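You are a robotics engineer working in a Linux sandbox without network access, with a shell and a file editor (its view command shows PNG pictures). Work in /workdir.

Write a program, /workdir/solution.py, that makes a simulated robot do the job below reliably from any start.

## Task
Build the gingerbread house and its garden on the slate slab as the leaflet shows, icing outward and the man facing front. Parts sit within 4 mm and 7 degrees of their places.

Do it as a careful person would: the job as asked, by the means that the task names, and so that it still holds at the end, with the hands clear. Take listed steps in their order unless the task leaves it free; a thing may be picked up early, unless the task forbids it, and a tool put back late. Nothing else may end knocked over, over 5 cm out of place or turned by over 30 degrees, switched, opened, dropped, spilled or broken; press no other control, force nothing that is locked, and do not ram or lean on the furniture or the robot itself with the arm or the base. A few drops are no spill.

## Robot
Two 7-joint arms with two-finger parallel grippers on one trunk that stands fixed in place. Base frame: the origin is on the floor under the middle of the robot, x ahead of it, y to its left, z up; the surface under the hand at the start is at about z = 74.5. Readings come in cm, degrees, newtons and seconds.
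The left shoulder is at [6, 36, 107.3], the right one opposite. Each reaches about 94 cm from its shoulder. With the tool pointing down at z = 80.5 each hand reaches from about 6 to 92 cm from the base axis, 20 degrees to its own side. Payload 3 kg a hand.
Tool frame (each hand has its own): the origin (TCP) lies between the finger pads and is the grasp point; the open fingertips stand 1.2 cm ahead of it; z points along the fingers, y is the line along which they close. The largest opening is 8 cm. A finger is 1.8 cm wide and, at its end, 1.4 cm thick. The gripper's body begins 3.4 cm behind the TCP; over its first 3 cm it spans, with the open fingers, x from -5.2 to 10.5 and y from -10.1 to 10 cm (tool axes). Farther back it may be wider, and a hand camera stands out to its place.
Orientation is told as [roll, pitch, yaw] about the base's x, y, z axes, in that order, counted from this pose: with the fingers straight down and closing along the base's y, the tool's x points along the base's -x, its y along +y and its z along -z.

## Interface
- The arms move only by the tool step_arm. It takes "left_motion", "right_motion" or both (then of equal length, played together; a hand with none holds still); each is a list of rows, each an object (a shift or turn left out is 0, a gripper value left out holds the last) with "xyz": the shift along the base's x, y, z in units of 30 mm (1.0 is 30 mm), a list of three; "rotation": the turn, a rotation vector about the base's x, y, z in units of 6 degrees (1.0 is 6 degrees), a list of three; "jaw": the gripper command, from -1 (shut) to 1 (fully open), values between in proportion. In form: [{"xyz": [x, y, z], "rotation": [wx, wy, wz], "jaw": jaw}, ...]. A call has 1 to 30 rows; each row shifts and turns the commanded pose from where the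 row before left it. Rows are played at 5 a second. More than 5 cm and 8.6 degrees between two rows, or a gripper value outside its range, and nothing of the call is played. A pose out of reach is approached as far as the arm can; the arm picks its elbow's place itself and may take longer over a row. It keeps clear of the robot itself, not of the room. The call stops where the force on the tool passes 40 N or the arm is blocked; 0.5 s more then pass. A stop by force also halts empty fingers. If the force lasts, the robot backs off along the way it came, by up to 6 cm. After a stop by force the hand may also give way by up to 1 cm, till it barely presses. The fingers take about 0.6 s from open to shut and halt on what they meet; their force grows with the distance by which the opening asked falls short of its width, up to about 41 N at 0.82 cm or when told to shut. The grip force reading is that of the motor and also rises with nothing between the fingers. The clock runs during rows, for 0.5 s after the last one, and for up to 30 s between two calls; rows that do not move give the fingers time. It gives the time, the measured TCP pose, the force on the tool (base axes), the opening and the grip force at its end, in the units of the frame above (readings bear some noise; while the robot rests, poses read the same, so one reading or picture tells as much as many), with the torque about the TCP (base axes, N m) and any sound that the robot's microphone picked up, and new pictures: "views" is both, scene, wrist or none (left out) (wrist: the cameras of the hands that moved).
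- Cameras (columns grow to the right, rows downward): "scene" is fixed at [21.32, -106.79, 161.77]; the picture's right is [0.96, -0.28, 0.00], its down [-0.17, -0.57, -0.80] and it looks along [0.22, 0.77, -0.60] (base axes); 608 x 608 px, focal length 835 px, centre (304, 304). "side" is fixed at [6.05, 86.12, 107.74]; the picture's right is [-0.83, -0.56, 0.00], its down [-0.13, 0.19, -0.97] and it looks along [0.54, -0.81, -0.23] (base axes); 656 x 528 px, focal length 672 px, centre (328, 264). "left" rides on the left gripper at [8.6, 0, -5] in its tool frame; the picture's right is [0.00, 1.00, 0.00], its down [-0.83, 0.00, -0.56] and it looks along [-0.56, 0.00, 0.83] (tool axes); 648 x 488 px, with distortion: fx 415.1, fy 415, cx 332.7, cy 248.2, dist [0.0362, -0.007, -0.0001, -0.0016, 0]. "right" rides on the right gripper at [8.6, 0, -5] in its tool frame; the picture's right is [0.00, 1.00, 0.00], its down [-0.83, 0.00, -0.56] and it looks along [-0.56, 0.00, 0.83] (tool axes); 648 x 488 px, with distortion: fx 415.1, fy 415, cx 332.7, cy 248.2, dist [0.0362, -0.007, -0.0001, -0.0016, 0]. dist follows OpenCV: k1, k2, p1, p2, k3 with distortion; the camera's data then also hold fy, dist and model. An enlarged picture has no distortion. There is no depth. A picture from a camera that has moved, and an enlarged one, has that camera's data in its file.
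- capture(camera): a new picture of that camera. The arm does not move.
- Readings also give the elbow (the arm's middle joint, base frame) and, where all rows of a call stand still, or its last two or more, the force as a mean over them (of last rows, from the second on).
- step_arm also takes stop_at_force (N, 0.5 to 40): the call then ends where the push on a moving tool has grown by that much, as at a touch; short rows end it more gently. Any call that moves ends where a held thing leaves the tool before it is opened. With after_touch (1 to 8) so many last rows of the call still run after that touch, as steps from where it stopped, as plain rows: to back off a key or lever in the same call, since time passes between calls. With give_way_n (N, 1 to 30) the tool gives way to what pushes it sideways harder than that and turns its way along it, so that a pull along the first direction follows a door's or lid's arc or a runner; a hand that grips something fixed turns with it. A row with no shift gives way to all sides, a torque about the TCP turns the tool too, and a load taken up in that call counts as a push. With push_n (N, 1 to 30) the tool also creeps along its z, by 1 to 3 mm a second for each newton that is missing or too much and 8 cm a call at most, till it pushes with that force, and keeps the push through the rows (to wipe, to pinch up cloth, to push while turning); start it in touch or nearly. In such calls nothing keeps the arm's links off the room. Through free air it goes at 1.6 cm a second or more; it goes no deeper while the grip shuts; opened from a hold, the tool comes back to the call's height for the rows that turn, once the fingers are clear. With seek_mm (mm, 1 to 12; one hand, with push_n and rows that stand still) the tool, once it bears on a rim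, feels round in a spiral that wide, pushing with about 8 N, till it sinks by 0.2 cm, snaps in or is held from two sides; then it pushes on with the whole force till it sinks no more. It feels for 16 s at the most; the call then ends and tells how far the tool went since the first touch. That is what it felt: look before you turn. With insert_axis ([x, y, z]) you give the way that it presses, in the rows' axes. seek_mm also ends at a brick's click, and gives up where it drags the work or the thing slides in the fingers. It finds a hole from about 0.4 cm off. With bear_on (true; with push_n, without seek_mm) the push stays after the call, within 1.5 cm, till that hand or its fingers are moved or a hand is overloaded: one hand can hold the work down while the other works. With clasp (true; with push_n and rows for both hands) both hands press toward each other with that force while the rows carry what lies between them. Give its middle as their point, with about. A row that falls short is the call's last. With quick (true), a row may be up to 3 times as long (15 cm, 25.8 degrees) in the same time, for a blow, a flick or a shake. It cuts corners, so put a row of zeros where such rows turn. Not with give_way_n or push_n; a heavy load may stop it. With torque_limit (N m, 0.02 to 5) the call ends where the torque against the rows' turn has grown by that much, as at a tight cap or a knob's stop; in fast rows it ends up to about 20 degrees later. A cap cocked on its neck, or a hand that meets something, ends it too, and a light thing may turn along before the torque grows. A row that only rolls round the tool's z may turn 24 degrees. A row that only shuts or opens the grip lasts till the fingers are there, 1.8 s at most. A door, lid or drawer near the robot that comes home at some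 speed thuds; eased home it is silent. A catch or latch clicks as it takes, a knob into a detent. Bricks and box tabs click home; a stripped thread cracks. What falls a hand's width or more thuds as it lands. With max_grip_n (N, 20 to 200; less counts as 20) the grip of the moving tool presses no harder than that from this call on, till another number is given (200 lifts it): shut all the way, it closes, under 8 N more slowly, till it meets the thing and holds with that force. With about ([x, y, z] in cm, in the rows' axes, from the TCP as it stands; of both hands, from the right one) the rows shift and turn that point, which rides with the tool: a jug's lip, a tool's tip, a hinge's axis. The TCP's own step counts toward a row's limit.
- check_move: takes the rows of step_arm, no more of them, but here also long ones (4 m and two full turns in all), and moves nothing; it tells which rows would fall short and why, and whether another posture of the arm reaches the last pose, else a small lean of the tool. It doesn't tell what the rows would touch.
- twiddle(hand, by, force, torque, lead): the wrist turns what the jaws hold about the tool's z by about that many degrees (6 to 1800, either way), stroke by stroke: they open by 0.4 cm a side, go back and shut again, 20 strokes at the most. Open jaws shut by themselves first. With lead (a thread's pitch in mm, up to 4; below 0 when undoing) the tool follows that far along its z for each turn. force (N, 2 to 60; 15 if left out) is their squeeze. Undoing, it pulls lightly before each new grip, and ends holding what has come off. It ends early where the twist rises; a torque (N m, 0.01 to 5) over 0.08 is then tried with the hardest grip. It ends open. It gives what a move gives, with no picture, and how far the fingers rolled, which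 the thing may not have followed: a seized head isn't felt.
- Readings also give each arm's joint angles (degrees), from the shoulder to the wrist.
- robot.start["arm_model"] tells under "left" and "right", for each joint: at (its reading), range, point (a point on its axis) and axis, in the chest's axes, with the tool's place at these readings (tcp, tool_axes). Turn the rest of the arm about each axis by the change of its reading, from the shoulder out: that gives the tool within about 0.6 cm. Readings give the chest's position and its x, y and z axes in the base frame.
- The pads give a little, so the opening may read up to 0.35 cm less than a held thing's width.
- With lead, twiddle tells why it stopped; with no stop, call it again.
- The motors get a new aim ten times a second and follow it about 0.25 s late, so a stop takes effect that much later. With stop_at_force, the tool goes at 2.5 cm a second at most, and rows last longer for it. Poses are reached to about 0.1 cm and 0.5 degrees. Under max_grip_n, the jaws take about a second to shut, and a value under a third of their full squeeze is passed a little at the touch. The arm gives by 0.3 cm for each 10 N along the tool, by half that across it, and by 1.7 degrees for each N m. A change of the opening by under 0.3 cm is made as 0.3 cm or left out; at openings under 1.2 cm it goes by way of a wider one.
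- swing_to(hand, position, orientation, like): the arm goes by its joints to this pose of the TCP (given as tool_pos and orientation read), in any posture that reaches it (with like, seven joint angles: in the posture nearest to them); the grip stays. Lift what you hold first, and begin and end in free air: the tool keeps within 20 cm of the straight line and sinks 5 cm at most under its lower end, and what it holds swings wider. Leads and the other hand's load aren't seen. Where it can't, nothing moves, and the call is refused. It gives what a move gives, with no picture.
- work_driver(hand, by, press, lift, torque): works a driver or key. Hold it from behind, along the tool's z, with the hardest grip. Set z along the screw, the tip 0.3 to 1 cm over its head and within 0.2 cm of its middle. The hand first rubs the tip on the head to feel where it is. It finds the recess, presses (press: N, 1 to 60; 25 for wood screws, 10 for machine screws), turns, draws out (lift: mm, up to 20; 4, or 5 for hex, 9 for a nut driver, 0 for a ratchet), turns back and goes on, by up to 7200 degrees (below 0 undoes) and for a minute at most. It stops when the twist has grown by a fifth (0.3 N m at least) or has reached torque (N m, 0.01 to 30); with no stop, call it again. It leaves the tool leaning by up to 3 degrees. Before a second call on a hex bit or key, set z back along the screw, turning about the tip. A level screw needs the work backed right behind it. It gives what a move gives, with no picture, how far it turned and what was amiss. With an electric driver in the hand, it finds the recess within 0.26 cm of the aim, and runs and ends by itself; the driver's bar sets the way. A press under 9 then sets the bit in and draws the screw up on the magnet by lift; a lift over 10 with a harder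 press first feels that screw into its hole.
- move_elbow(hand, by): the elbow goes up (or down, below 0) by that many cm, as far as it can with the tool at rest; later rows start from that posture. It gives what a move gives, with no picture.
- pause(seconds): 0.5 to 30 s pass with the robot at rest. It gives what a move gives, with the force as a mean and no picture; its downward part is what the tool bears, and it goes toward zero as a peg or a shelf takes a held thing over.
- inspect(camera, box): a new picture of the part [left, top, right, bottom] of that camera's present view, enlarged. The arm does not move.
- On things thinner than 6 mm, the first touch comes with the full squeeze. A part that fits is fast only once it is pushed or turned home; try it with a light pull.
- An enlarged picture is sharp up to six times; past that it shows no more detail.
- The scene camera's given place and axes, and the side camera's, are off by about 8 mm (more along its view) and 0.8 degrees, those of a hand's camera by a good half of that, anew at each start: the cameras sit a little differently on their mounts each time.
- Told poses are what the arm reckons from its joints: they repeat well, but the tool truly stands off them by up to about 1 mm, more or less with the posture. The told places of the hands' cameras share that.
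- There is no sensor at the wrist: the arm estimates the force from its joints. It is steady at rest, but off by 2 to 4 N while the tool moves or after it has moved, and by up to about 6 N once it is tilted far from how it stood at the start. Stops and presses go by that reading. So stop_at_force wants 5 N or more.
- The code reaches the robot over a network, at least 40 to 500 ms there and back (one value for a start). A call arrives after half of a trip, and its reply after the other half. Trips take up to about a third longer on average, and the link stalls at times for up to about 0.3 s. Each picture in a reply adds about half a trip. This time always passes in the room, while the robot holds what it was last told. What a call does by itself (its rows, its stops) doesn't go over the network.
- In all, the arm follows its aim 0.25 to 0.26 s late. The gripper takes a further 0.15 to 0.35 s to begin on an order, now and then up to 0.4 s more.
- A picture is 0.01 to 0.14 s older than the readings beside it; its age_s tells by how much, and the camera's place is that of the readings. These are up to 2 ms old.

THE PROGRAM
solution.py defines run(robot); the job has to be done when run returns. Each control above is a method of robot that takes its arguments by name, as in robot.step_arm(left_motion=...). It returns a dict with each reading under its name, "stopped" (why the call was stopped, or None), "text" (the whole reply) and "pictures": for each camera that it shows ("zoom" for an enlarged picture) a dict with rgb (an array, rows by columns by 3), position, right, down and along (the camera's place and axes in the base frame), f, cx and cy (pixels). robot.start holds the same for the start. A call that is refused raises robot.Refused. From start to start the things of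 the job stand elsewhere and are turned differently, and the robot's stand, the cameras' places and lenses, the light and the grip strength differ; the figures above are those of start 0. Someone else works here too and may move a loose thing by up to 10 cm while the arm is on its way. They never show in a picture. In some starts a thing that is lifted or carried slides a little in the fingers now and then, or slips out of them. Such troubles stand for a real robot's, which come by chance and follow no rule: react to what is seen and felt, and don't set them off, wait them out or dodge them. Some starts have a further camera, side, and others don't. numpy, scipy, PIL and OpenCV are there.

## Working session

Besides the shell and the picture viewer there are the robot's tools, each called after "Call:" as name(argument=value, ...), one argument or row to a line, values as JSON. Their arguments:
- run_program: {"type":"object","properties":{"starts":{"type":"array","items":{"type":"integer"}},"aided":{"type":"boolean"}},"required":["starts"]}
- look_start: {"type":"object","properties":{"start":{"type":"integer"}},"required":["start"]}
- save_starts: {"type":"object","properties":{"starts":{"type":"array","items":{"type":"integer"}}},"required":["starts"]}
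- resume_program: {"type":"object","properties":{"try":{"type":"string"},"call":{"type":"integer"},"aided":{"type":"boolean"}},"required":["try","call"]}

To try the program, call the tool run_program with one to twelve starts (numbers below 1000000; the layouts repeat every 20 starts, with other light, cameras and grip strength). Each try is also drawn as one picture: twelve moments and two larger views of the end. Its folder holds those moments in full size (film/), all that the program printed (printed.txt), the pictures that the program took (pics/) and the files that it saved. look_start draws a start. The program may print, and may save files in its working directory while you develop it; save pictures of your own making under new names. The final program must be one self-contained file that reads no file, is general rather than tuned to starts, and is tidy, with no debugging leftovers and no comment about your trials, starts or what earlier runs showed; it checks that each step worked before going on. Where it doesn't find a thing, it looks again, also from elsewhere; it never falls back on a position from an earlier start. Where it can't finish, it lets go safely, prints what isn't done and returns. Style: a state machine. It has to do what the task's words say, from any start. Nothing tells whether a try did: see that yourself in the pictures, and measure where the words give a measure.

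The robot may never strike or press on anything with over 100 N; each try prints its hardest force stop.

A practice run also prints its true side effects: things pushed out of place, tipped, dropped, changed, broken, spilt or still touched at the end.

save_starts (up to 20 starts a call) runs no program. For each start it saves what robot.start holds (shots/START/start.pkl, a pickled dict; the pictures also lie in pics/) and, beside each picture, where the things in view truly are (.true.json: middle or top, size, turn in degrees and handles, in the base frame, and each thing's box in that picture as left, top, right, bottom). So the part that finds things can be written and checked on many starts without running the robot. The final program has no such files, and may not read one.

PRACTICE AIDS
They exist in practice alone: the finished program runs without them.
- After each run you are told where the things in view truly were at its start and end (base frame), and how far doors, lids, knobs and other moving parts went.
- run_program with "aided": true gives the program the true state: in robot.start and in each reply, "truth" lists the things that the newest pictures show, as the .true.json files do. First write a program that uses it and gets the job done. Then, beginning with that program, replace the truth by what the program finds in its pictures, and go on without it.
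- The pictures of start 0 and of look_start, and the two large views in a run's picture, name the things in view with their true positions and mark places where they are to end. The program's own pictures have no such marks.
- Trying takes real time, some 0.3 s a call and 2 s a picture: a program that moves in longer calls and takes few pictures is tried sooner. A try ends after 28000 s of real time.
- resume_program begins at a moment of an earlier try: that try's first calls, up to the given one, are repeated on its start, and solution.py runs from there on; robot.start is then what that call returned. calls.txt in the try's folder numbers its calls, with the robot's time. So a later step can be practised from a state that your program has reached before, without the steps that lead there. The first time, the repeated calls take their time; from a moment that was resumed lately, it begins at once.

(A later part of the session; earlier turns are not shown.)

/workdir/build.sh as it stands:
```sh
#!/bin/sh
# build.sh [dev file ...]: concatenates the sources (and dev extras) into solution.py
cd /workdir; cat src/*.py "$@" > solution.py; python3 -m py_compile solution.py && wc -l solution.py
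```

View /workdir/runs/038_start508/film.png

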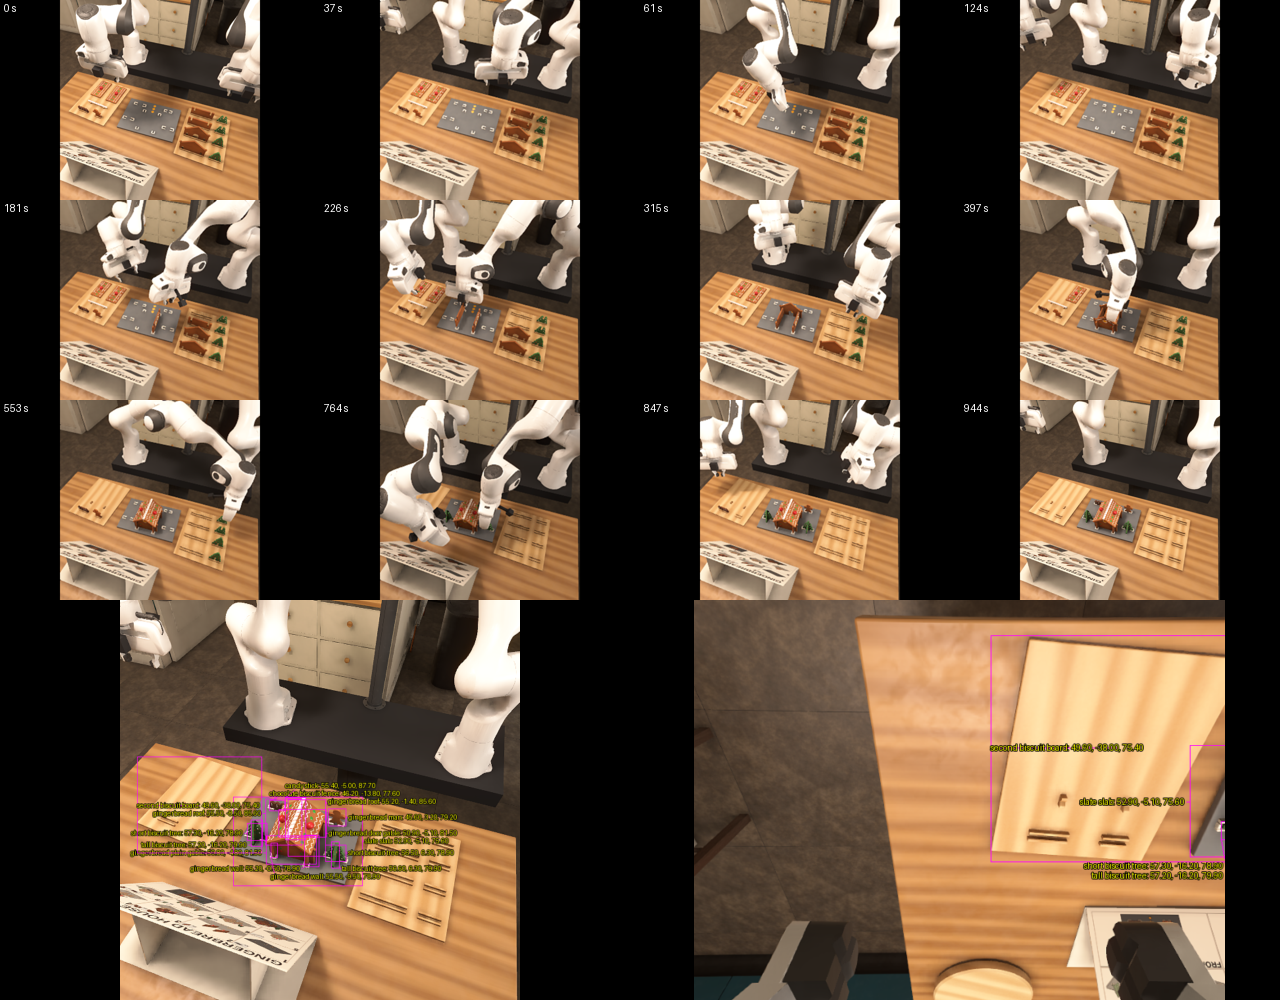

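```bash
cd /workdir; ./build.sh; awk 'length>120' solution.py; python3 -m pyflakes solution.py 2>&1 | head; diff /tmp/final_038.py solution.py; cp -r src /tmp/src_042; cp solution.py /tmp/final_042.py
```

```text
2367 solution.py
python3.13: No module named pyflakes
1018,1019c1018,1019
< def striped_share(stick, views, blockers):
<     """How much of the stick's length has its red stripes, where the pictures show it large enough for them."""
---
> def stripes_along(stick, views, blockers):
>     """For each bit of the stick that a picture shows large enough to tell, whether it has its red stripes."""
1021c1021
<     striped, judged, pitch = [np.ones(40, bool)], [np.ones(40, bool)], np.ones((1, 31))
---
>     stripes, pitch = [], np.ones((1, 31))
1027c1027
<         shown = (detail > 0.4) & view.shows(front + 0.3 * sight, blockers, 0.0)
---
>         shown = (detail > 0.3) & view.shows(front + 0.3 * sight, blockers, 0.0)
1030,1032c1030,1032
<         striped.append(cv2.dilate(np.uint8((redness - ground > 0.08 * detail) & (ground < 0.25)), pitch)[0])
<         judged.append(cv2.erode(np.uint8([shown]), pitch)[0] > 0)
<     return np.concatenate(striped)[np.concatenate(judged)].mean()
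---
>         striped = cv2.dilate(np.uint8((redness - ground > 0.08 * detail) & (ground < 0.25)), pitch)
>         stripes += list(striped[cv2.erode(np.uint8([shown]), pitch) > 0] > 0)
>     return stripes
1044,1046c1044,1048
<     if thing.kind == "stick":
<         agreement *= 0.3 + 0.7 * striped_share(thing, views, blockers)
<     return Sighting(thing, agreement, result.seen)
---
>     if thing.kind != "stick":
>         return Sighting(thing, agreement, result.seen)
>     stripes = stripes_along(thing, views, blockers)
>     agreement *= 0.3 + 0.7 * sum(stripes) / (len(stripes) + 10)
>     return Sighting(thing, agreement, min(result.seen, max(len(stripes) - 80, 0)))
1131c1133
<                 blind |= covered
---
>                 blind |= covered | view.cover([solid for thing in known for solid in thing.solids()[1:]])
1173,1177c1175,1178
< def laid_out(evidence):
<     """Likely poses of a thing that stands or lies as it was laid out, each with its spread."""
<     kind, shape = evidence.kind, evidence.shape
<     foot = SLAB_THICKNESS if kind == "slab" else BOARD_THICKNESS + STICK_REST_HEIGHT * (kind == "stick")
<     pitch, step = (1.0, 6) if kind == "slab" else (0.6, 9)
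---
> def level_poses(evidence, foot, lean):
>     """Likely poses of a thing that is level, with its origin so high above the table; each with its spread."""
>     shape = evidence.shape
>     pitch, span, step = {"slab": (1.0, 360, 6), "stick": (0.6, 180, 4)}.get(evidence.kind, (0.6, 360, 9))
1181c1182
<     turns = np.array([turn("z", angle)[:3, :3] for angle in range(0, 360, step)])
---
>     turns = np.array([turn("z", angle)[:3, :3] for angle in range(0, span, step)])
1184d1184
<     lean = {"roof": 4.0, "slab": 1.0}.get(kind, 0.5)
1187a1188,1199
> def laid_out(evidence):
>     """Likely poses of a thing that stands or lies as it was laid out."""
>     foot = {"slab": SLAB_THICKNESS, "stick": BOARD_THICKNESS + STICK_REST_HEIGHT}.get(evidence.kind, BOARD_THICKNESS)
>     return level_poses(evidence, foot, {"roof": 4.0, "slab": 1.0}.get(evidence.kind, 0.5))
> 
> 
> def rolled(evidence):
>     """Likely poses of the stick after it has rolled over the table or a board."""
>     heights = (0.5, 0.5 + BOARD_THICKNESS) if evidence.kind == "stick" else ()
>     return [guess for height in heights for guess in level_poses(evidence, height, 3.0)]
> 
> 
1955c1967
<             return in_place(evidence) + in_rack(evidence) + laid_out(evidence) + tumbled(evidence)
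---
>             return [guess for way in (in_place, in_rack, laid_out, rolled, tumbled) for guess in way(evidence)]
1962,1963c1974,1976
<     def take_stock(self, views):
<         """Checks all things against the pictures, and finds again those that are gone from where they were."""
---
>     def take_stock(self, point):
>         """Looks round a point, checks the things near it, and finds again those that are gone from where they were."""
>         views = self.look_around(point)
1969c1982,1983
<         for part in sorted(self.parts, key=lambda part: -part.middle[2]):
---
>         near = [part for part in self.parts if np.linalg.norm(part.middle[:2] - point[:2]) < 24]
>         for part in sorted(near, key=lambda part: -part.middle[2]):
2126c2140
<                 self.take_stock(self.look_around(apply(self.slab.pose, next(self.spots))))
---
>                 self.take_stock(apply(self.slab.pose, next(self.spots)))
2134c2148
<         self.take_stock(self.look_around((self.part or self.slab).middle))
---
>         self.take_stock((self.part or self.slab).middle)
2304a2319
>         self.step = None
2310c2325
<         self.take_stock(self.look_around(self.slab.middle))
---
>         self.take_stock(self.slab.middle)
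```

Call:
run_program(
  starts=[601,602,605,607,610,611,612,613,615,617,618,619],
)

```text
start 601: the program ran to its end; ended at 1006 s after 621 calls; force stops 0; side effects: none; picture: runs/042_start601/film.png
truly, at the start (base frame, cm): slate slab middle [56.6, -12.1, 75.6], turned -99.0 degrees; gingerbread wall middle [43.3, 15.8, 78.3], turned -90.0 degrees; gingerbread door gable middle [57.8, 15.8, 80.9], turned -90.0 degrees; short biscuit tree middle [43.3, 27.3, 78.3], turned -90.0 degrees; tall biscuit tree middle [57.8, 27.3, 79.3], turned -90.0 degrees; gingerbread roof middle [50.0, -37.0, 76.4], turned -90.0 degrees; gingerbread wall middle [50.3, 15.8, 78.3], turned -90.0 degrees; gingerbread plain gable middle [65.8, 15.8, 80.9], turned -90.0 degrees; short biscuit tree middle [50.3, 27.3, 78.3], turned -90.0 degrees; tall biscuit tree middle [65.8, 27.3, 79.3], turned -90.0 degrees; gingerbread roof middle [46.5, -53.1, 76.4], turned 77.0 degrees; gingerbread man middle [68.0, -37.5, 78.6], turned -90.0 degrees; chocolate biscuit fence middle [68.0, -47.5, 77.0], turned -90.0 degrees; candy stick middle [61.5, -42.5, 76.6], turned 1.0 degrees; first biscuit board middle [54.8, 19.8, 75.3], turned -90.0 degrees; second biscuit board middle [57.0, -43.5, 75.4], turned -90.0 degrees
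truly, at the end (base frame, cm): slate slab middle [56.6, -12.1, 75.6], turned -99.0 degrees; gingerbread wall middle [59.8, -8.0, 78.9], turned 170.0 degrees; gingerbread door gable middle [54.7, -11.7, 81.5], turned -99.0 degrees; short biscuit tree middle [58.7, -23.8, 78.9], turned -99.0 degrees; tall biscuit tree middle [58.7, -23.7, 79.9], turned -9.0 degrees; gingerbread roof middle [58.5, -16.0, 85.6], turned -99.0 degrees; gingerbread wall middle [58.4, -16.9, 78.9], turned -10.0 degrees; gingerbread plain gable middle [63.5, -13.2, 81.5], turned 81.0 degrees; short biscuit tree middle [62.3, -1.6, 78.9], turned 81.0 degrees; tall biscuit tree middle [62.3, -1.6, 79.9], turned 171.0 degrees; gingerbread roof middle [59.8, -8.9, 85.6], turned 81.0 degrees; gingerbread man middle [51.1, -2.6, 79.2], turned -100.0 degrees; chocolate biscuit fence middle [48.4, -19.3, 77.6], turned 81.0 degrees; candy stick middle [59.1, -12.4, 87.7], turned 81.0 degrees; second biscuit board middle [57.0, -43.5, 75.4], turned -90.0 degrees
truly, parts that move: pink mailer left inner wall turns from 90 (shut) to 0 (open) degrees: 0 at the start, 0 to 0 on the way, 0 at the end
The left wall is in its place.
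The right wall is in its place.
The door gable is in its place.
The plain gable is in its place.
The left roof is in its place.
The right roof is in its place.
The candy stick is in its place.
The right short tree is in its place.
The left short tree is in its place.
The right tall tree is in its place.
The left tall tree is in its place.
The man is in its place.
The fence is in its place.
The house and its garden are built.

start 602: the program ran to its end; ended at 1339 s after 770 calls; force stops 0; side effects: none; picture: runs/042_start602/film.png
truly, at the start (base frame, cm): slate slab middle [52.1, -7.5, 75.6], turned -95.0 degrees; gingerbread wall middle [38.9, 22.2, 78.3], turned -86.0 degrees; gingerbread door gable middle [53.3, 23.2, 80.9], turned -86.0 degrees; short biscuit tree middle [38.1, 33.7, 78.3], turned -86.0 degrees; tall biscuit tree middle [52.6, 34.7, 79.3], turned -86.0 degrees; gingerbread roof middle [45.0, -32.0, 76.4], turned -90.0 degrees; gingerbread wall middle [45.9, 22.7, 78.3], turned -86.0 degrees; gingerbread plain gable middle [61.3, 23.7, 80.9], turned -86.0 degrees; short biscuit tree middle [45.1, 34.2, 78.3], turned -86.0 degrees; tall biscuit tree middle [60.6, 35.2, 79.3], turned -86.0 degrees; gingerbread roof middle [37.4, -47.6, 76.4], turned -13.0 degrees; gingerbread man middle [63.0, -32.5, 78.6], turned -90.0 degrees; chocolate biscuit fence middle [63.0, -42.5, 77.0], turned -90.0 degrees; candy stick middle [56.5, -37.5, 76.6], turned 1.0 degrees; first biscuit board middle [50.1, 27.0, 75.3], turned -86.0 degrees; second biscuit board middle [52.0, -38.5, 75.4], turned -90.0 degrees
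truly, at the end (base frame, cm): slate slab middle [52.1, -7.5, 75.6], turned -95.0 degrees; gingerbread wall middle [54.9, -3.2, 78.9], turned 175.0 degrees; gingerbread door gable middle [50.0, -7.3, 81.5], turned -95.0 degrees; short biscuit tree middle [55.1, -19.1, 78.9], turned -95.0 degrees; tall biscuit tree middle [55.1, -19.1, 79.9], turned 175.0 degrees; gingerbread roof middle [54.3, -11.3, 85.6], turned 85.0 degrees; gingerbread wall middle [54.2, -12.2, 78.9], turned -5.0 degrees; gingerbread plain gable middle [59.0, -8.1, 81.5], turned 85.0 degrees; short biscuit tree middle [56.9, 3.4, 78.9], turned 85.0 degrees; tall biscuit tree middle [56.9, 3.4, 79.9], turned -4.0 degrees; gingerbread roof middle [54.8, -4.2, 85.6], turned -95.0 degrees; gingerbread man middle [45.8, 1.5, 79.2], turned -95.0 degrees; chocolate biscuit fence middle [44.5, -15.4, 77.6], turned 85.0 degrees; candy stick middle [54.6, -7.7, 87.7], turned 85.0 degrees; second biscuit board middle [52.0, -38.5, 75.4], turned -90.0 degrees
The left wall is in its place.
The right wall is in its place.
The door gable is in its place.
The plain gable is in its place.
The left roof is in its place.
The right roof is in its place.
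The candy stick is in its place.
The right short tree is in its place.
The left short tree is in its place.
The right tall tree is in its place.
Trouble: the left arm did not get on: stopped (left hand): the held thing left the tool; the commanded pose is now the measured one
Trouble: the tall tree slipped out of the fingers
Trouble: the fingers met something at the tall tree
Trouble: the right arm did not get on: stopped (left hand): the held thing left the tool; the commanded pose is now the measured one
Trouble: the tall tree slipped out of the fingers
The left tall tree is in its place.
The man is in its place.
The fence is in its place.
The house and its garden are built.

start 605: the program ran to its end; ended at 1162 s after 680 calls; force stops 0; side effects: none; picture: runs/042_start605/film.png
truly, at the start (base frame, cm): slate slab middle [46.1, -5.7, 75.6], turned -88.0 degrees; gingerbread wall middle [35.6, 23.0, 78.3], turned -89.0 degrees; gingerbread door gable middle [50.1, 23.2, 80.9], turned -89.0 degrees; short biscuit tree middle [35.4, 34.5, 78.3], turned -89.0 degrees; tall biscuit tree middle [49.9, 34.7, 79.3], turned -89.0 degrees; gingerbread roof middle [34.0, -30.4, 76.4], turned -177.0 degrees; gingerbread wall middle [42.6, 23.1, 78.3], turned -89.0 degrees; gingerbread plain gable middle [58.1, 23.4, 80.9], turned -89.0 degrees; short biscuit tree middle [42.4, 34.6, 78.3], turned -89.0 degrees; tall biscuit tree middle [57.9, 34.9, 79.3], turned -89.0 degrees; gingerbread roof middle [43.2, -47.1, 76.4], turned 178.0 degrees; gingerbread man middle [58.0, -32.5, 78.6], turned -90.0 degrees; chocolate biscuit fence middle [58.0, -42.5, 77.0], turned -90.0 degrees; candy stick middle [51.5, -37.5, 76.6], turned 0.0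 degrees; gingerbread leaflet middle [84.0, -8.0, 87.8], turned -92.0 degrees; first biscuit board middle [47.1, 27.2, 75.3], turned -89.0 degrees
truly, at the end (base frame, cm): slate slab middle [46.1, -5.7, 75.6], turned -88.0 degrees; gingerbread wall middle [48.4, -1.1, 78.9], turned -178.0 degrees; gingerbread door gable middle [44.0, -5.7, 81.5], turned -88.0 degrees; short biscuit tree middle [50.5, -16.8, 78.9], turned -88.0 degrees; tall biscuit tree middle [50.5, -16.8, 79.9], turned -177.0 degrees; gingerbread roof middle [48.5, -2.0, 85.6], turned 92.0 degrees; gingerbread wall middle [48.8, -10.1, 78.9], turned 2.0 degrees; gingerbread plain gable middle [53.1, -5.3, 81.5], turned 92.0 degrees; short biscuit tree middle [49.7, 5.8, 78.9], turned -88.0 degrees; tall biscuit tree middle [49.7, 5.7, 79.9], turned 2.0 degrees; gingerbread roof middle [48.8, -9.1, 85.6], turned -88.0 degrees; gingerbread man middle [38.8, 2.5, 79.2], turned -88.0 degrees; chocolate biscuit fence middle [39.5, -14.4, 77.6], turned 92.0 degrees; candy stick middle [48.8, -5.5, 87.7], turned -88.0 degrees; second biscuit board middle [47.0, -38.5, 75.4], turned -90.0 degrees
The left wall is in its place.
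The right wall is in its place.
Trouble: the door gable slipped out of the fingers
The door gable is in its place.
The plain gable is in its place.
The left roof is in its place.
The right roof is in its place.
The candy stick is in its place.
The right short tree is in its place.
The left short tree is in its place.
The right tall tree is in its place.
The left tall tree is in its place.
The man is in its place.
The fence is in its place.
The house and its garden are built.

start 607: the program ran to its end; ended at 1375 s after 811 calls; force stops 0; side effects: none; picture: runs/042_start607/film.png
truly, at the start (base frame, cm): slate slab middle [38.5, -4.8, 75.6], turned -89.0 degrees; gingerbread wall middle [31.0, 21.2, 78.3], turned -91.0 degrees; gingerbread door gable middle [45.5, 21.0, 80.9], turned -91.0 degrees; short biscuit tree middle [31.1, 32.7, 78.3], turned -91.0 degrees; tall biscuit tree middle [45.6, 32.5, 79.3], turned -91.0 degrees; gingerbread roof middle [27.6, -29.7, 76.4], turned -5.0 degrees; gingerbread wall middle [38.0, 21.1, 78.3], turned -91.0 degrees; gingerbread plain gable middle [53.5, 20.8, 80.9], turned -91.0 degrees; short biscuit tree middle [38.1, 32.6, 78.3], turned -91.0 degrees; tall biscuit tree middle [53.6, 32.3, 79.3], turned -91.0 degrees; gingerbread roof middle [37.7, -44.6, 76.4], turned -28.0 degrees; gingerbread man middle [53.7, -34.4, 78.6], turned -98.0 degrees; chocolate biscuit fence middle [52.3, -44.3, 77.0], turned -98.0 degrees; candy stick middle [46.6, -38.5, 76.6], turned -8.0 degrees; first biscuit board middle [42.5, 25.0, 75.3], turned -91.0 degrees; gingerbread leaflet middle [75.4, -7.3, 87.8], turned -87.0 degrees
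truly, at the end (base frame, cm): slate slab middle [38.5, -4.8, 75.6], turned -89.0 degrees; gingerbread wall middle [40.9, -0.2, 78.9], turned -180.0 degrees; gingerbread door gable middle [36.4, -4.8, 81.5], turned -89.0 degrees; short biscuit tree middle [42.5, -16.0, 78.9], turned -89.0 degrees; tall biscuit tree middle [42.5, -16.0, 79.9], turned -179.0 degrees; gingerbread roof middle [40.9, -1.2, 85.6], turned -90.0 degrees; gingerbread wall middle [41.0, -9.2, 78.9], turned 1.0 degrees; gingerbread plain gable middle [45.5, -4.7, 81.5], turned 91.0 degrees; short biscuit tree middle [42.4, 6.5, 78.9], turned 91.0 degrees; tall biscuit tree middle [42.3, 6.5, 79.9], turned 1.0 degrees; gingerbread roof middle [41.0, -8.3, 85.6], turned 90.0 degrees; gingerbread man middle [31.4, 3.6, 79.2], turned -90.0 degrees; chocolate biscuit fence middle [31.6, -13.3, 77.6], turned -89.0 degrees; candy stick middle [40.9, -4.7, 87.7], turned -90.0 degrees; second biscuit board middle [42.0, -38.8, 75.4], turned -98.0 degrees; first sweets board middle [50.0, -37.0, 56.4], turned -90.0 degrees
The left wall is in its place.
The right wall is in its place.
The door gable is in its place.
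The plain gable is in its place.
Trouble: the left arm finds no clear way
The left roof is in its place.
The right roof is in its place.
The candy stick is in its place.
The right short tree is in its place.
The left short tree is in its place.
The right tall tree is in its place.
The left tall tree is in its place.
The man is in its place.
Trouble: the right arm did not get on: stopped in row 11 (right hand): the held thing left the tool; the commanded pose is now the measured one
Trouble: the fence slipped out of the fingers
The fence is in its place.
The house and its garden are built.

start 610: the program ran to its end; ended at 965 s after 624 calls; force stops 0; side effects: none; picture: runs/042_start610/film.png
truly, at the start (base frame, cm): slate slab middle [50.4, -1.8, 75.6], turned -99.0 degrees; gingerbread wall middle [39.2, 25.5, 78.3], turned -86.0 degrees; gingerbread door gable middle [53.6, 26.6, 80.9], turned -86.0 degrees; short biscuit tree middle [38.3, 36.9, 78.3], turned -86.0 degrees; tall biscuit tree middle [52.8, 38.0, 79.3], turned -86.0 degrees; gingerbread roof middle [44.0, -31.7, 76.4], turned -85.0 degrees; gingerbread wall middle [46.1, 26.0, 78.3], turned -86.0 degrees; gingerbread plain gable middle [61.6, 27.2, 80.9], turned -86.0 degrees; short biscuit tree middle [45.3, 37.5, 78.3], turned -86.0 degrees; tall biscuit tree middle [60.7, 38.6, 79.3], turned -86.0 degrees; gingerbread roof middle [41.6, -44.3, 76.4], turned -178.0 degrees; gingerbread man middle [62.0, -30.7, 78.6], turned -85.0 degrees; chocolate biscuit fence middle [62.8, -40.6, 77.0], turned -85.0 degrees; candy stick middle [55.9, -36.2, 76.6], turned 4.0 degrees; gingerbread leaflet middle [85.0, -6.5, 87.8], turned -89.0 degrees; first biscuit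 board middle [50.3, 30.3, 75.3], turned -86.0 degrees
truly, at the end (base frame, cm): slate slab middle [50.4, -1.8, 75.6], turned -99.0 degrees; gingerbread wall middle [53.5, 2.2, 78.9], turned 171.0 degrees; gingerbread door gable middle [48.4, -1.5, 81.5], turned -99.0 degrees; short biscuit tree middle [52.5, -13.5, 78.9], turned -99.0 degrees; tall biscuit tree middle [52.5, -13.6, 79.9], turned 171.0 degrees; gingerbread roof middle [52.3, -5.8, 85.6], turned 81.0 degrees; gingerbread wall middle [52.1, -6.7, 78.9], turned -9.0 degrees; gingerbread plain gable middle [57.3, -3.0, 81.5], turned 81.0 degrees; short biscuit tree middle [56.1, 8.8, 78.9], turned -99.0 degrees; tall biscuit tree middle [56.1, 8.8, 79.9], turned 171.0 degrees; gingerbread roof middle [53.5, 1.2, 85.6], turned 81.0 degrees; gingerbread man middle [44.8, 7.7, 79.2], turned -99.0 degrees; chocolate biscuit fence middle [42.1, -9.0, 77.6], turned 81.0 degrees; candy stick middle [52.9, -2.3, 87.7], turned 81.0 degrees; second biscuit board middle [51.5, -37.6, 75.4], turned -85.0 degrees
The left wall is in its place.
The right wall is in its place.
The door gable is in its place.
The plain gable is in its place.
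The left roof is in its place.
The right roof is in its place.
The candy stick is in its place.
The right short tree is in its place.
The left short tree is in its place.
The right tall tree is in its place.
The left tall tree is in its place.
The man is in its place.
The fence is in its place.
The house and its garden are built.

start 611: the program ran to its end; ended at 1009 s after 634 calls; force stops 0; side effects: none; picture: runs/042_start611/film.png
truly, at the start (base frame, cm): slate slab middle [56.6, -1.2, 75.6], turned -83.0 degrees; gingerbread wall middle [46.5, 26.6, 78.3], turned -87.0 degrees; gingerbread door gable middle [61.0, 27.3, 80.9], turned -87.0 degrees; short biscuit tree middle [46.0, 38.1, 78.3], turned -87.0 degrees; tall biscuit tree middle [60.5, 38.8, 79.3], turned -87.0 degrees; gingerbread roof middle [52.8, -24.6, 76.4], turned -102.0 degrees; gingerbread wall middle [53.5, 26.9, 78.3], turned -87.0 degrees; gingerbread plain gable middle [69.0, 27.6, 80.9], turned -87.0 degrees; short biscuit tree middle [53.0, 38.4, 78.3], turned -87.0 degrees; tall biscuit tree middle [68.5, 39.1, 79.3], turned -87.0 degrees; gingerbread roof middle [43.2, -40.5, 76.4], turned 175.0 degrees; gingerbread man middle [68.5, -29.0, 78.6], turned -95.0 degrees; chocolate biscuit fence middle [67.5, -38.9, 77.0], turned -95.0 degrees; candy stick middle [61.5, -33.3, 76.6], turned -6.0 degrees; first biscuit board middle [57.9, 31.1, 75.3], turned -87.0 degrees; second biscuit board middle [56.9, -33.9, 75.4], turned -95.0 degrees
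truly, at the end (base frame, cm): slate slab middle [56.6, -1.2, 75.6], turned -83.0 degrees; gingerbread wall middle [58.5, 3.5, 78.9], turned -172.0 degrees; gingerbread door gable middle [54.6, -1.5, 81.5], turned -83.0 degrees; short biscuit tree middle [62.0, -11.9, 78.9], turned 97.0 degrees; tall biscuit tree middle [62.0, -11.9, 79.9], turned -173.0 degrees; gingerbread roof middle [59.6, -4.4, 85.6], turned 98.0 degrees; gingerbread wall middle [59.6, -5.4, 78.9], turned 8.0 degrees; gingerbread plain gable middle [63.4, -0.3, 81.5], turned 97.0 degrees; short biscuit tree middle [59.1, 10.4, 78.9], turned -83.0 degrees; tall biscuit tree middle [59.1, 10.4, 79.9], turned 7.0 degrees; gingerbread roof middle [58.6, 2.7, 85.6], turned 98.0 degrees; gingerbread man middle [48.6, 6.3, 79.2], turned -83.0 degrees; chocolate biscuit fence middle [50.8, -10.5, 77.6], turned 98.0 degrees; candy stick middle [59.1, -0.9, 87.8], turned 98.0 degrees
The left wall is in its place.
The right wall is in its place.
The door gable is in its place.
The plain gable is in its place.
The left roof is in its place.
The right roof is in its place.
The candy stick is in its place.
The right short tree is in its place.
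The left short tree is in its place.
The right tall tree is in its place.
The left tall tree is in its place.
Trouble: the man slipped out of the fingers
The fence is in its place.
The house and its garden are built.

start 612: the program ran to its end; ended at 969 s after 606 calls; force stops 0; side effects: none; picture: runs/042_start612/film.png
truly, at the start (base frame, cm): slate slab middle [56.8, -7.0, 75.6], turned -88.0 degrees; gingerbread wall middle [52.3, 20.2, 78.3], turned -89.0 degrees; gingerbread door gable middle [66.8, 20.4, 80.9], turned -89.0 degrees; short biscuit tree middle [52.2, 31.7, 78.3], turned -89.0 degrees; tall biscuit tree middle [66.7, 31.9, 79.3], turned -89.0 degrees; gingerbread roof middle [53.5, -31.9, 76.4], turned -85.0 degrees; gingerbread wall middle [59.3, 20.3, 78.3], turned -89.0 degrees; gingerbread plain gable middle [74.8, 20.5, 80.9], turned -89.0 degrees; short biscuit tree middle [59.2, 31.8, 78.3], turned -89.0 degrees; tall biscuit tree middle [74.7, 32.0, 79.3], turned -89.0 degrees; gingerbread roof middle [53.2, -46.0, 76.4], turned 23.0 degrees; gingerbread man middle [71.5, -31.0, 78.6], turned -85.0 degrees; chocolate biscuit fence middle [72.3, -40.9, 77.0], turned -85.0 degrees; candy stick middle [65.4, -36.5, 76.6], turned 5.0 degrees; second biscuit board middle [61.0, -37.8, 75.4], turned -85.0 degrees
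truly, at the end (base frame, cm): slate slab middle [56.8, -7.0, 75.6], turned -88.0 degrees; gingerbread wall middle [59.1, -2.5, 78.9], turned -178.0 degrees; gingerbread door gable middle [54.8, -7.1, 81.5], turned -88.0 degrees; short biscuit tree middle [61.3, -18.1, 78.9], turned -88.0 degrees; tall biscuit tree middle [61.2, -18.1, 79.9], turned -177.0 degrees; gingerbread roof middle [59.5, -10.5, 85.6], turned -88.0 degrees; gingerbread wall middle [59.5, -11.4, 78.9], turned 2.0 degrees; gingerbread plain gable middle [63.8, -6.7, 81.5], turned 92.0 degrees; short biscuit tree middle [60.3, 4.4, 78.9], turned -88.0 degrees; tall biscuit tree middle [60.3, 4.5, 79.9], turned 2.0 degrees; gingerbread roof middle [59.2, -3.4, 85.6], turned 92.0 degrees; gingerbread man middle [49.5, 1.2, 79.2], turned -88.0 degrees; chocolate biscuit fence middle [50.2, -15.8, 77.6], turned 93.0 degrees; candy stick middle [59.4, -6.9, 87.7], turned 92.0 degrees
The left wall is in its place.
The right wall is in its place.
The door gable is in its place.
The plain gable is in its place.
The left roof is in its place.
The right roof is in its place.
The candy stick is in its place.
The right short tree is in its place.
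The left short tree is in its place.
The right tall tree is in its place.
The left tall tree is in its place.
The man is in its place.
The fence is in its place.
The house and its garden are built.

start 613: the program ran to its end; ended at 1098 s after 649 calls; force stops 0; side effects: none; picture: runs/042_start613/film.png
truly, at the start (base frame, cm): slate slab middle [57.2, -2.2, 75.6], turned -90.0 degrees; gingerbread wall middle [45.5, 24.7, 78.3], turned -79.0 degrees; gingerbread door gable middle [59.7, 27.5, 80.9], turned -79.0 degrees; short biscuit tree middle [43.2, 35.9, 78.3], turned -79.0 degrees; tall biscuit tree middle [57.4, 38.8, 79.3], turned -79.0 degrees; gingerbread roof middle [42.7, -27.3, 76.3], turned -5.0 degrees; gingerbread wall middle [52.4, 26.1, 78.3], turned -79.0 degrees; gingerbread plain gable middle [67.6, 29.1, 80.9], turned -79.0 degrees; short biscuit tree middle [50.1, 37.3, 78.3], turned -79.0 degrees; tall biscuit tree middle [65.3, 40.4, 79.3], turned -79.0 degrees; gingerbread roof middle [50.0, -44.8, 76.4], turned 38.0 degrees; gingerbread man middle [69.0, -33.2, 78.6], turned -97.0 degrees; chocolate biscuit fence middle [67.7, -43.1, 77.0], turned -97.0 degrees; candy stick middle [61.9, -37.3, 76.6], turned -7.0 degrees; first biscuit board middle [56.0, 30.9, 75.3], turned -79.0 degrees; gingerbread leaflet middle [92.5, -2.3, 87.8], turned -85.0 degrees
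truly, at the end (base frame, cm): slate slab middle [57.2, -2.2, 75.6], turned -90.0 degrees; gingerbread wall middle [59.6, 2.3, 78.9], turned -180.0 degrees; gingerbread door gable middle [55.1, -2.2, 81.5], turned -90.0 degrees; short biscuit tree middle [61.2, -13.6, 78.9], turned -89.0 degrees; tall biscuit tree middle [61.2, -13.6, 79.9], turned -179.0 degrees; gingerbread roof middle [59.7, 1.3, 85.6], turned -90.0 degrees; gingerbread wall middle [59.6, -6.7, 78.9], turned 0.0 degrees; gingerbread plain gable middle [64.1, -2.2, 81.5], turned 90.0 degrees; short biscuit tree middle [61.1, 9.0, 78.9], turned -90.0 degrees; tall biscuit tree middle [61.1, 9.0, 79.9], turned 0.0 degrees; gingerbread roof middle [59.7, -5.8, 85.6], turned 90.0 degrees; gingerbread man middle [50.2, 6.2, 79.2], turned -91.0 degrees; chocolate biscuit fence middle [50.2, -10.7, 77.6], turned 91.0 degrees; candy stick middle [59.6, -2.2, 87.7], turned 90.0 degrees; second biscuit board middle [57.3, -37.7, 75.4], turned -98.0 degrees
The left wall is in its place.
The right wall is in its place.
The door gable is in its place.
The plain gable is in its place.
The left roof is in its place.
The right roof is in its place.
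Trouble: the stick is no longer where it was
The candy stick is in its place.
The right short tree is in its place.
The left short tree is in its place.
The right tall tree is in its place.
The left tall tree is in its place.
The man is in its place.
The fence is in its place.
The house and its garden are built.

start 615: the program ran to its end; ended at 884 s after 600 calls; force stops 0; side effects: none; picture: runs/042_start615/film.png
truly, at the start (base frame, cm): slate slab middle [53.4, -10.6, 75.6], turned -92.0 degrees; gingerbread wall middle [45.6, 15.3, 78.3], turned -88.0 degrees; gingerbread door gable middle [60.1, 15.7, 80.9], turned -88.0 degrees; short biscuit tree middle [45.3, 26.8, 78.3], turned -88.0 degrees; tall biscuit tree middle [59.8, 27.2, 79.3], turned -88.0 degrees; gingerbread roof middle [50.0, -37.0, 76.4], turned -90.0 degrees; gingerbread wall middle [52.6, 15.5, 78.3], turned -88.0 degrees; gingerbread plain gable middle [68.1, 15.9, 80.9], turned -88.0 degrees; short biscuit tree middle [52.3, 27.0, 78.3], turned -88.0 degrees; tall biscuit tree middle [67.8, 27.4, 79.3], turned -88.0 degrees; gingerbread roof middle [44.9, -54.4, 76.4], turned -29.0 degrees; gingerbread man middle [68.0, -37.5, 78.6], turned -90.0 degrees; chocolate biscuit fence middle [68.0, -47.5, 77.0], turned -90.0 degrees; candy stick middle [61.5, -42.5, 76.6], turned 2.0 degrees; first biscuit board middle [57.0, 19.6, 75.3], turned -88.0 degrees; gingerbread leaflet middle [90.4, -12.8, 87.8], turned -96.0 degrees
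truly, at the end (base frame, cm): slate slab middle [53.4, -10.6, 75.6], turned -92.0 degrees; gingerbread wall middle [55.9, -6.2, 78.9], turned 178.0 degrees; gingerbread door gable middle [51.3, -10.5, 81.5], turned -92.0 degrees; short biscuit tree middle [57.0, -22.0, 78.9], turned -92.0 degrees; tall biscuit tree middle [57.0, -22.0, 79.9], turned -2.0 degrees; gingerbread roof middle [55.7, -14.2, 85.6], turned 89.0 degrees; gingerbread wall middle [55.7, -15.2, 78.9], turned -1.0 degrees; gingerbread plain gable middle [60.3, -10.8, 81.5], turned 88.0 degrees; short biscuit tree middle [57.6, 0.5, 78.9], turned -92.0 degrees; tall biscuit tree middle [57.6, 0.4, 79.9], turned -2.0 degrees; gingerbread roof middle [55.9, -7.1, 85.6], turned -91.0 degrees; gingerbread man middle [46.6, -1.9, 79.2], turned -93.0 degrees; chocolate biscuit fence middle [46.1, -18.9, 77.6], turned 88.0 degrees; candy stick middle [55.8, -10.7, 87.7], turned 89.0 degrees; second biscuit board middle [57.0, -43.5, 75.4], turned -90.0 degrees
truly, parts that move: pink mailer left inner wall turns from 90 (shut) to 0 (open) degrees: 0 at the start, 0 to 0 on the way, 0 at the end
The left wall is in its place.
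The right wall is in its place.
The door gable is in its place.
The plain gable is in its place.
The left roof is in its place.
The right roof is in its place.
The candy stick is in its place.
The right short tree is in its place.
The left short tree is in its place.
The right tall tree is in its place.
The left tall tree is in its place.
The man is in its place.
The fence is in its place.
The house and its garden are built.

start 617: the program ran to its end; ended at 1006 s after 626 calls; force stops 0; side effects: none; picture: runs/042_start617/film.png
truly, at the start (base frame, cm): slate slab middle [46.5, -6.4, 75.6], turned -82.0 degrees; gingerbread wall middle [36.1, 20.2, 78.3], turned -89.0 degrees; gingerbread door gable middle [50.5, 20.4, 80.9], turned -89.0 degrees; short biscuit tree middle [35.9, 31.7, 78.3], turned -89.0 degrees; tall biscuit tree middle [50.4, 31.9, 79.3], turned -89.0 degrees; gingerbread roof middle [39.4, -32.3, 76.4], turned -86.0 degrees; gingerbread wall middle [43.1, 20.3, 78.3], turned -89.0 degrees; gingerbread plain gable middle [58.5, 20.5, 80.9], turned -89.0 degrees; short biscuit tree middle [42.9, 31.8, 78.3], turned -89.0 degrees; tall biscuit tree middle [58.4, 32.0, 79.3], turned -89.0 degrees; gingerbread roof middle [39.0, -48.4, 76.4], turned -81.0 degrees; gingerbread man middle [57.4, -31.5, 78.6], turned -86.0 degrees; chocolate biscuit fence middle [58.1, -41.5, 77.0], turned -86.0 degrees; candy stick middle [51.3, -37.0, 76.6], turned 5.0 degrees; first biscuit board middle [47.5, 24.3, 75.3], turned -89.0 degrees; gingerbread leaflet middle [80.4, -5.5, 87.8], turned -87.0 degrees
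truly, at the end (base frame, cm): slate slab middle [46.5, -6.4, 75.6], turned -82.0 degrees; gingerbread wall middle [48.3, -1.6, 78.9], turned -172.0 degrees; gingerbread door gable middle [44.5, -6.6, 81.5], turned -82.0 degrees; short biscuit tree middle [52.1, -17.1, 78.9], turned -82.0 degrees; tall biscuit tree middle [52.1, -17.1, 79.9], turned -172.0 degrees; gingerbread roof middle [49.5, -9.5, 85.6], turned -82.0 degrees; gingerbread wall middle [49.6, -10.5, 78.9], turned 8.0 degrees; gingerbread plain gable middle [53.4, -5.3, 81.5], turned 98.0 degrees; short biscuit tree middle [48.9, 5.3, 78.9], turned -82.0 degrees; tall biscuit tree middle [48.8, 5.2, 79.9], turned 8.0 degrees; gingerbread roof middle [48.5, -2.4, 85.6], turned -82.0 degrees; gingerbread man middle [38.4, 1.1, 79.2], turned -81.0 degrees; chocolate biscuit fence middle [40.8, -15.8, 77.6], turned 98.0 degrees; candy stick middle [49.0, -5.9, 87.7], turned -82.0 degrees; second biscuit board middle [46.9, -38.3, 75.4], turned -86.0 degrees
The left wall is in its place.
The right wall is in its place.
The door gable is in its place.
The plain gable is in its place.
The left roof is in its place.
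The right roof is in its place.
The candy stick is in its place.
The right short tree is in its place.
The left short tree is in its place.
The right tall tree is in its place.
The left tall tree is in its place.
The man is in its place.
The fence is in its place.
The house and its garden are built.

start 618: the program ran to its end; ended at 1872 s after 866 calls; force stops 0; side effects: none; picture: runs/042_start618/film.png
truly, at the start (base frame, cm): slate slab middle [54.4, -6.9, 75.6], turned -76.0 degrees; gingerbread wall middle [40.1, 20.7, 78.3], turned -86.0 degrees; gingerbread door gable middle [54.6, 21.8, 80.9], turned -86.0 degrees; short biscuit tree middle [39.2, 32.2, 78.3], turned -86.0 degrees; tall biscuit tree middle [53.7, 33.3, 79.3], turned -86.0 degrees; gingerbread roof middle [42.6, -33.9, 76.4], turned -86.0 degrees; gingerbread wall middle [47.1, 21.3, 78.3], turned -86.0 degrees; gingerbread plain gable middle [62.5, 22.4, 80.9], turned -86.0 degrees; short biscuit tree middle [46.2, 32.7, 78.3], turned -86.0 degrees; tall biscuit tree middle [61.7, 33.9, 79.3], turned -86.0 degrees; gingerbread roof middle [43.8, -49.2, 76.4], turned 169.0 degrees; gingerbread man middle [60.6, -33.2, 78.6], turned -86.0 degrees; chocolate biscuit fence middle [61.3, -43.2, 77.0], turned -86.0 degrees; candy stick middle [54.5, -38.6, 76.6], turned 5.0 degrees; first biscuit board middle [51.3, 25.6, 75.3], turned -86.0 degrees; second biscuit board middle [50.0, -39.9, 75.4], turned -86.0 degrees
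truly, at the end (base frame, cm): slate slab middle [54.4, -6.9, 75.6], turned -76.0 degrees; gingerbread wall middle [55.7, -2.0, 78.9], turned -166.0 degrees; gingerbread door gable middle [54.6, 21.8, 80.9], turned -86.0 degrees; short biscuit tree middle [39.2, 32.2, 78.3], turned -86.0 degrees; tall biscuit tree middle [53.7, 33.3, 79.3], turned -86.0 degrees; gingerbread roof middle [42.6, -33.9, 76.4], turned -86.0 degrees; gingerbread wall middle [44.1, 22.0, 76.1], turned -86.0 degrees; gingerbread plain gable middle [62.5, 22.4, 80.9], turned -86.0 degrees; short biscuit tree middle [46.2, 32.7, 78.3], turned -86.0 degrees; tall biscuit tree middle [61.7, 33.9, 79.3], turned -86.0 degrees; gingerbread roof middle [43.8, -49.2, 76.4], turned 169.0 degrees; gingerbread man middle [60.6, -33.2, 78.6], turned -86.0 degrees; chocolate biscuit fence middle [61.3, -43.2, 77.0], turned -86.0 degrees; candy stick middle [54.5, -38.6, 76.6], turned 5.0 degrees; second biscuit board middle [50.0, -39.9, 75.4], turned -86.0 degrees
The left wall is in its place.
Trouble: the wall slipped out of the fingers
Trouble: no grip fits the wall
Trouble: no grip fits the wall
Trouble: no grip fits the wall
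Trouble: no grip fits the wall
Trouble: no grip fits the wall
Trouble: no grip fits the wall
Trouble: no grip fits the wall
Trouble: the wall is not seen where it was
Trouble: the wall is not seen where it was
Trouble: the wall is not seen where it was
Trouble: the wall is not seen where it was
Trouble: the wall is not seen where it was
Trouble: the wall is not seen where it was
Trouble: the wall is not seen where it was
Trouble: the wall is not seen where it was
Not done: right wall, door gable, plain gable, left roof, right roof, candy stick, right short tree, left short tree, right tall tree, left tall tree, man, fence.

start 619: the program ran to its end; ended at 971 s after 618 calls; force stops 0; side effects: none; picture: runs/042_start619/film.png
truly, at the start (base frame, cm): slate slab middle [48.9, -7.6, 75.6], turned -85.0 degrees; gingerbread wall middle [42.1, 20.2, 78.3], turned -88.0 degrees; gingerbread door gable middle [56.6, 20.7, 80.9], turned -88.0 degrees; short biscuit tree middle [41.7, 31.7, 78.3], turned -88.0 degrees; tall biscuit tree middle [56.1, 32.2, 79.3], turned -88.0 degrees; gingerbread roof middle [47.0, -35.4, 76.4], turned -93.0 degrees; gingerbread wall middle [49.1, 20.4, 78.3], turned -88.0 degrees; gingerbread plain gable middle [64.5, 21.0, 80.9], turned -88.0 degrees; short biscuit tree middle [48.7, 31.9, 78.3], turned -88.0 degrees; tall biscuit tree middle [64.1, 32.4, 79.3], turned -88.0 degrees; gingerbread roof middle [39.7, -47.2, 76.4], turned -57.0 degrees; gingerbread man middle [63.4, -37.7, 78.6], turned -92.0 degrees; chocolate biscuit fence middle [63.1, -47.7, 77.0], turned -92.0 degrees; candy stick middle [56.7, -42.5, 76.6], turned -4.0 degrees; first biscuit board middle [53.4, 24.6, 75.3],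 turned -88.0 degrees; second biscuit board middle [52.2, -43.3, 75.4], turned -92.0 degrees
truly, at the end (base frame, cm): slate slab middle [48.9, -7.6, 75.6], turned -85.0 degrees; gingerbread wall middle [51.0, -3.0, 78.9], turned -175.0 degrees; gingerbread door gable middle [46.9, -7.9, 81.5], turned -85.0 degrees; short biscuit tree middle [53.8, -18.5, 78.9], turned -86.0 degrees; tall biscuit tree middle [53.8, -18.5, 79.9], turned -176.0 degrees; gingerbread roof middle [51.6, -11.1, 85.6], turned -85.0 degrees; gingerbread wall middle [51.8, -12.0, 78.9], turned 5.0 degrees; gingerbread plain gable middle [55.9, -7.2, 81.5], turned 95.0 degrees; short biscuit tree middle [51.9, 3.9, 78.9], turned -85.0 degrees; tall biscuit tree middle [51.9, 3.9, 79.9], turned 4.0 degrees; gingerbread roof middle [51.0, -4.0, 85.6], turned -85.0 degrees; gingerbread man middle [41.2, 0.3, 79.2], turned -86.0 degrees; chocolate biscuit fence middle [42.6, -16.6, 77.6], turned 95.0 degrees; candy stick middle [51.5, -7.5, 87.7], turned 95.0 degrees; second biscuit board middle [52.2, -43.3, 75.4], turned -92.0 degrees
The left wall is in its place.
The right wall is in its place.
The door gable is in its place.
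The plain gable is in its place.
The left roof is in its place.
The right roof is in its place.
The candy stick is in its place.
The right short tree is in its place.
The left short tree is in its place.
The right tall tree is in its place.
The left tall tree is in its place.
The man is in its place.
The fence is in its place.
The house and its garden are built.
```

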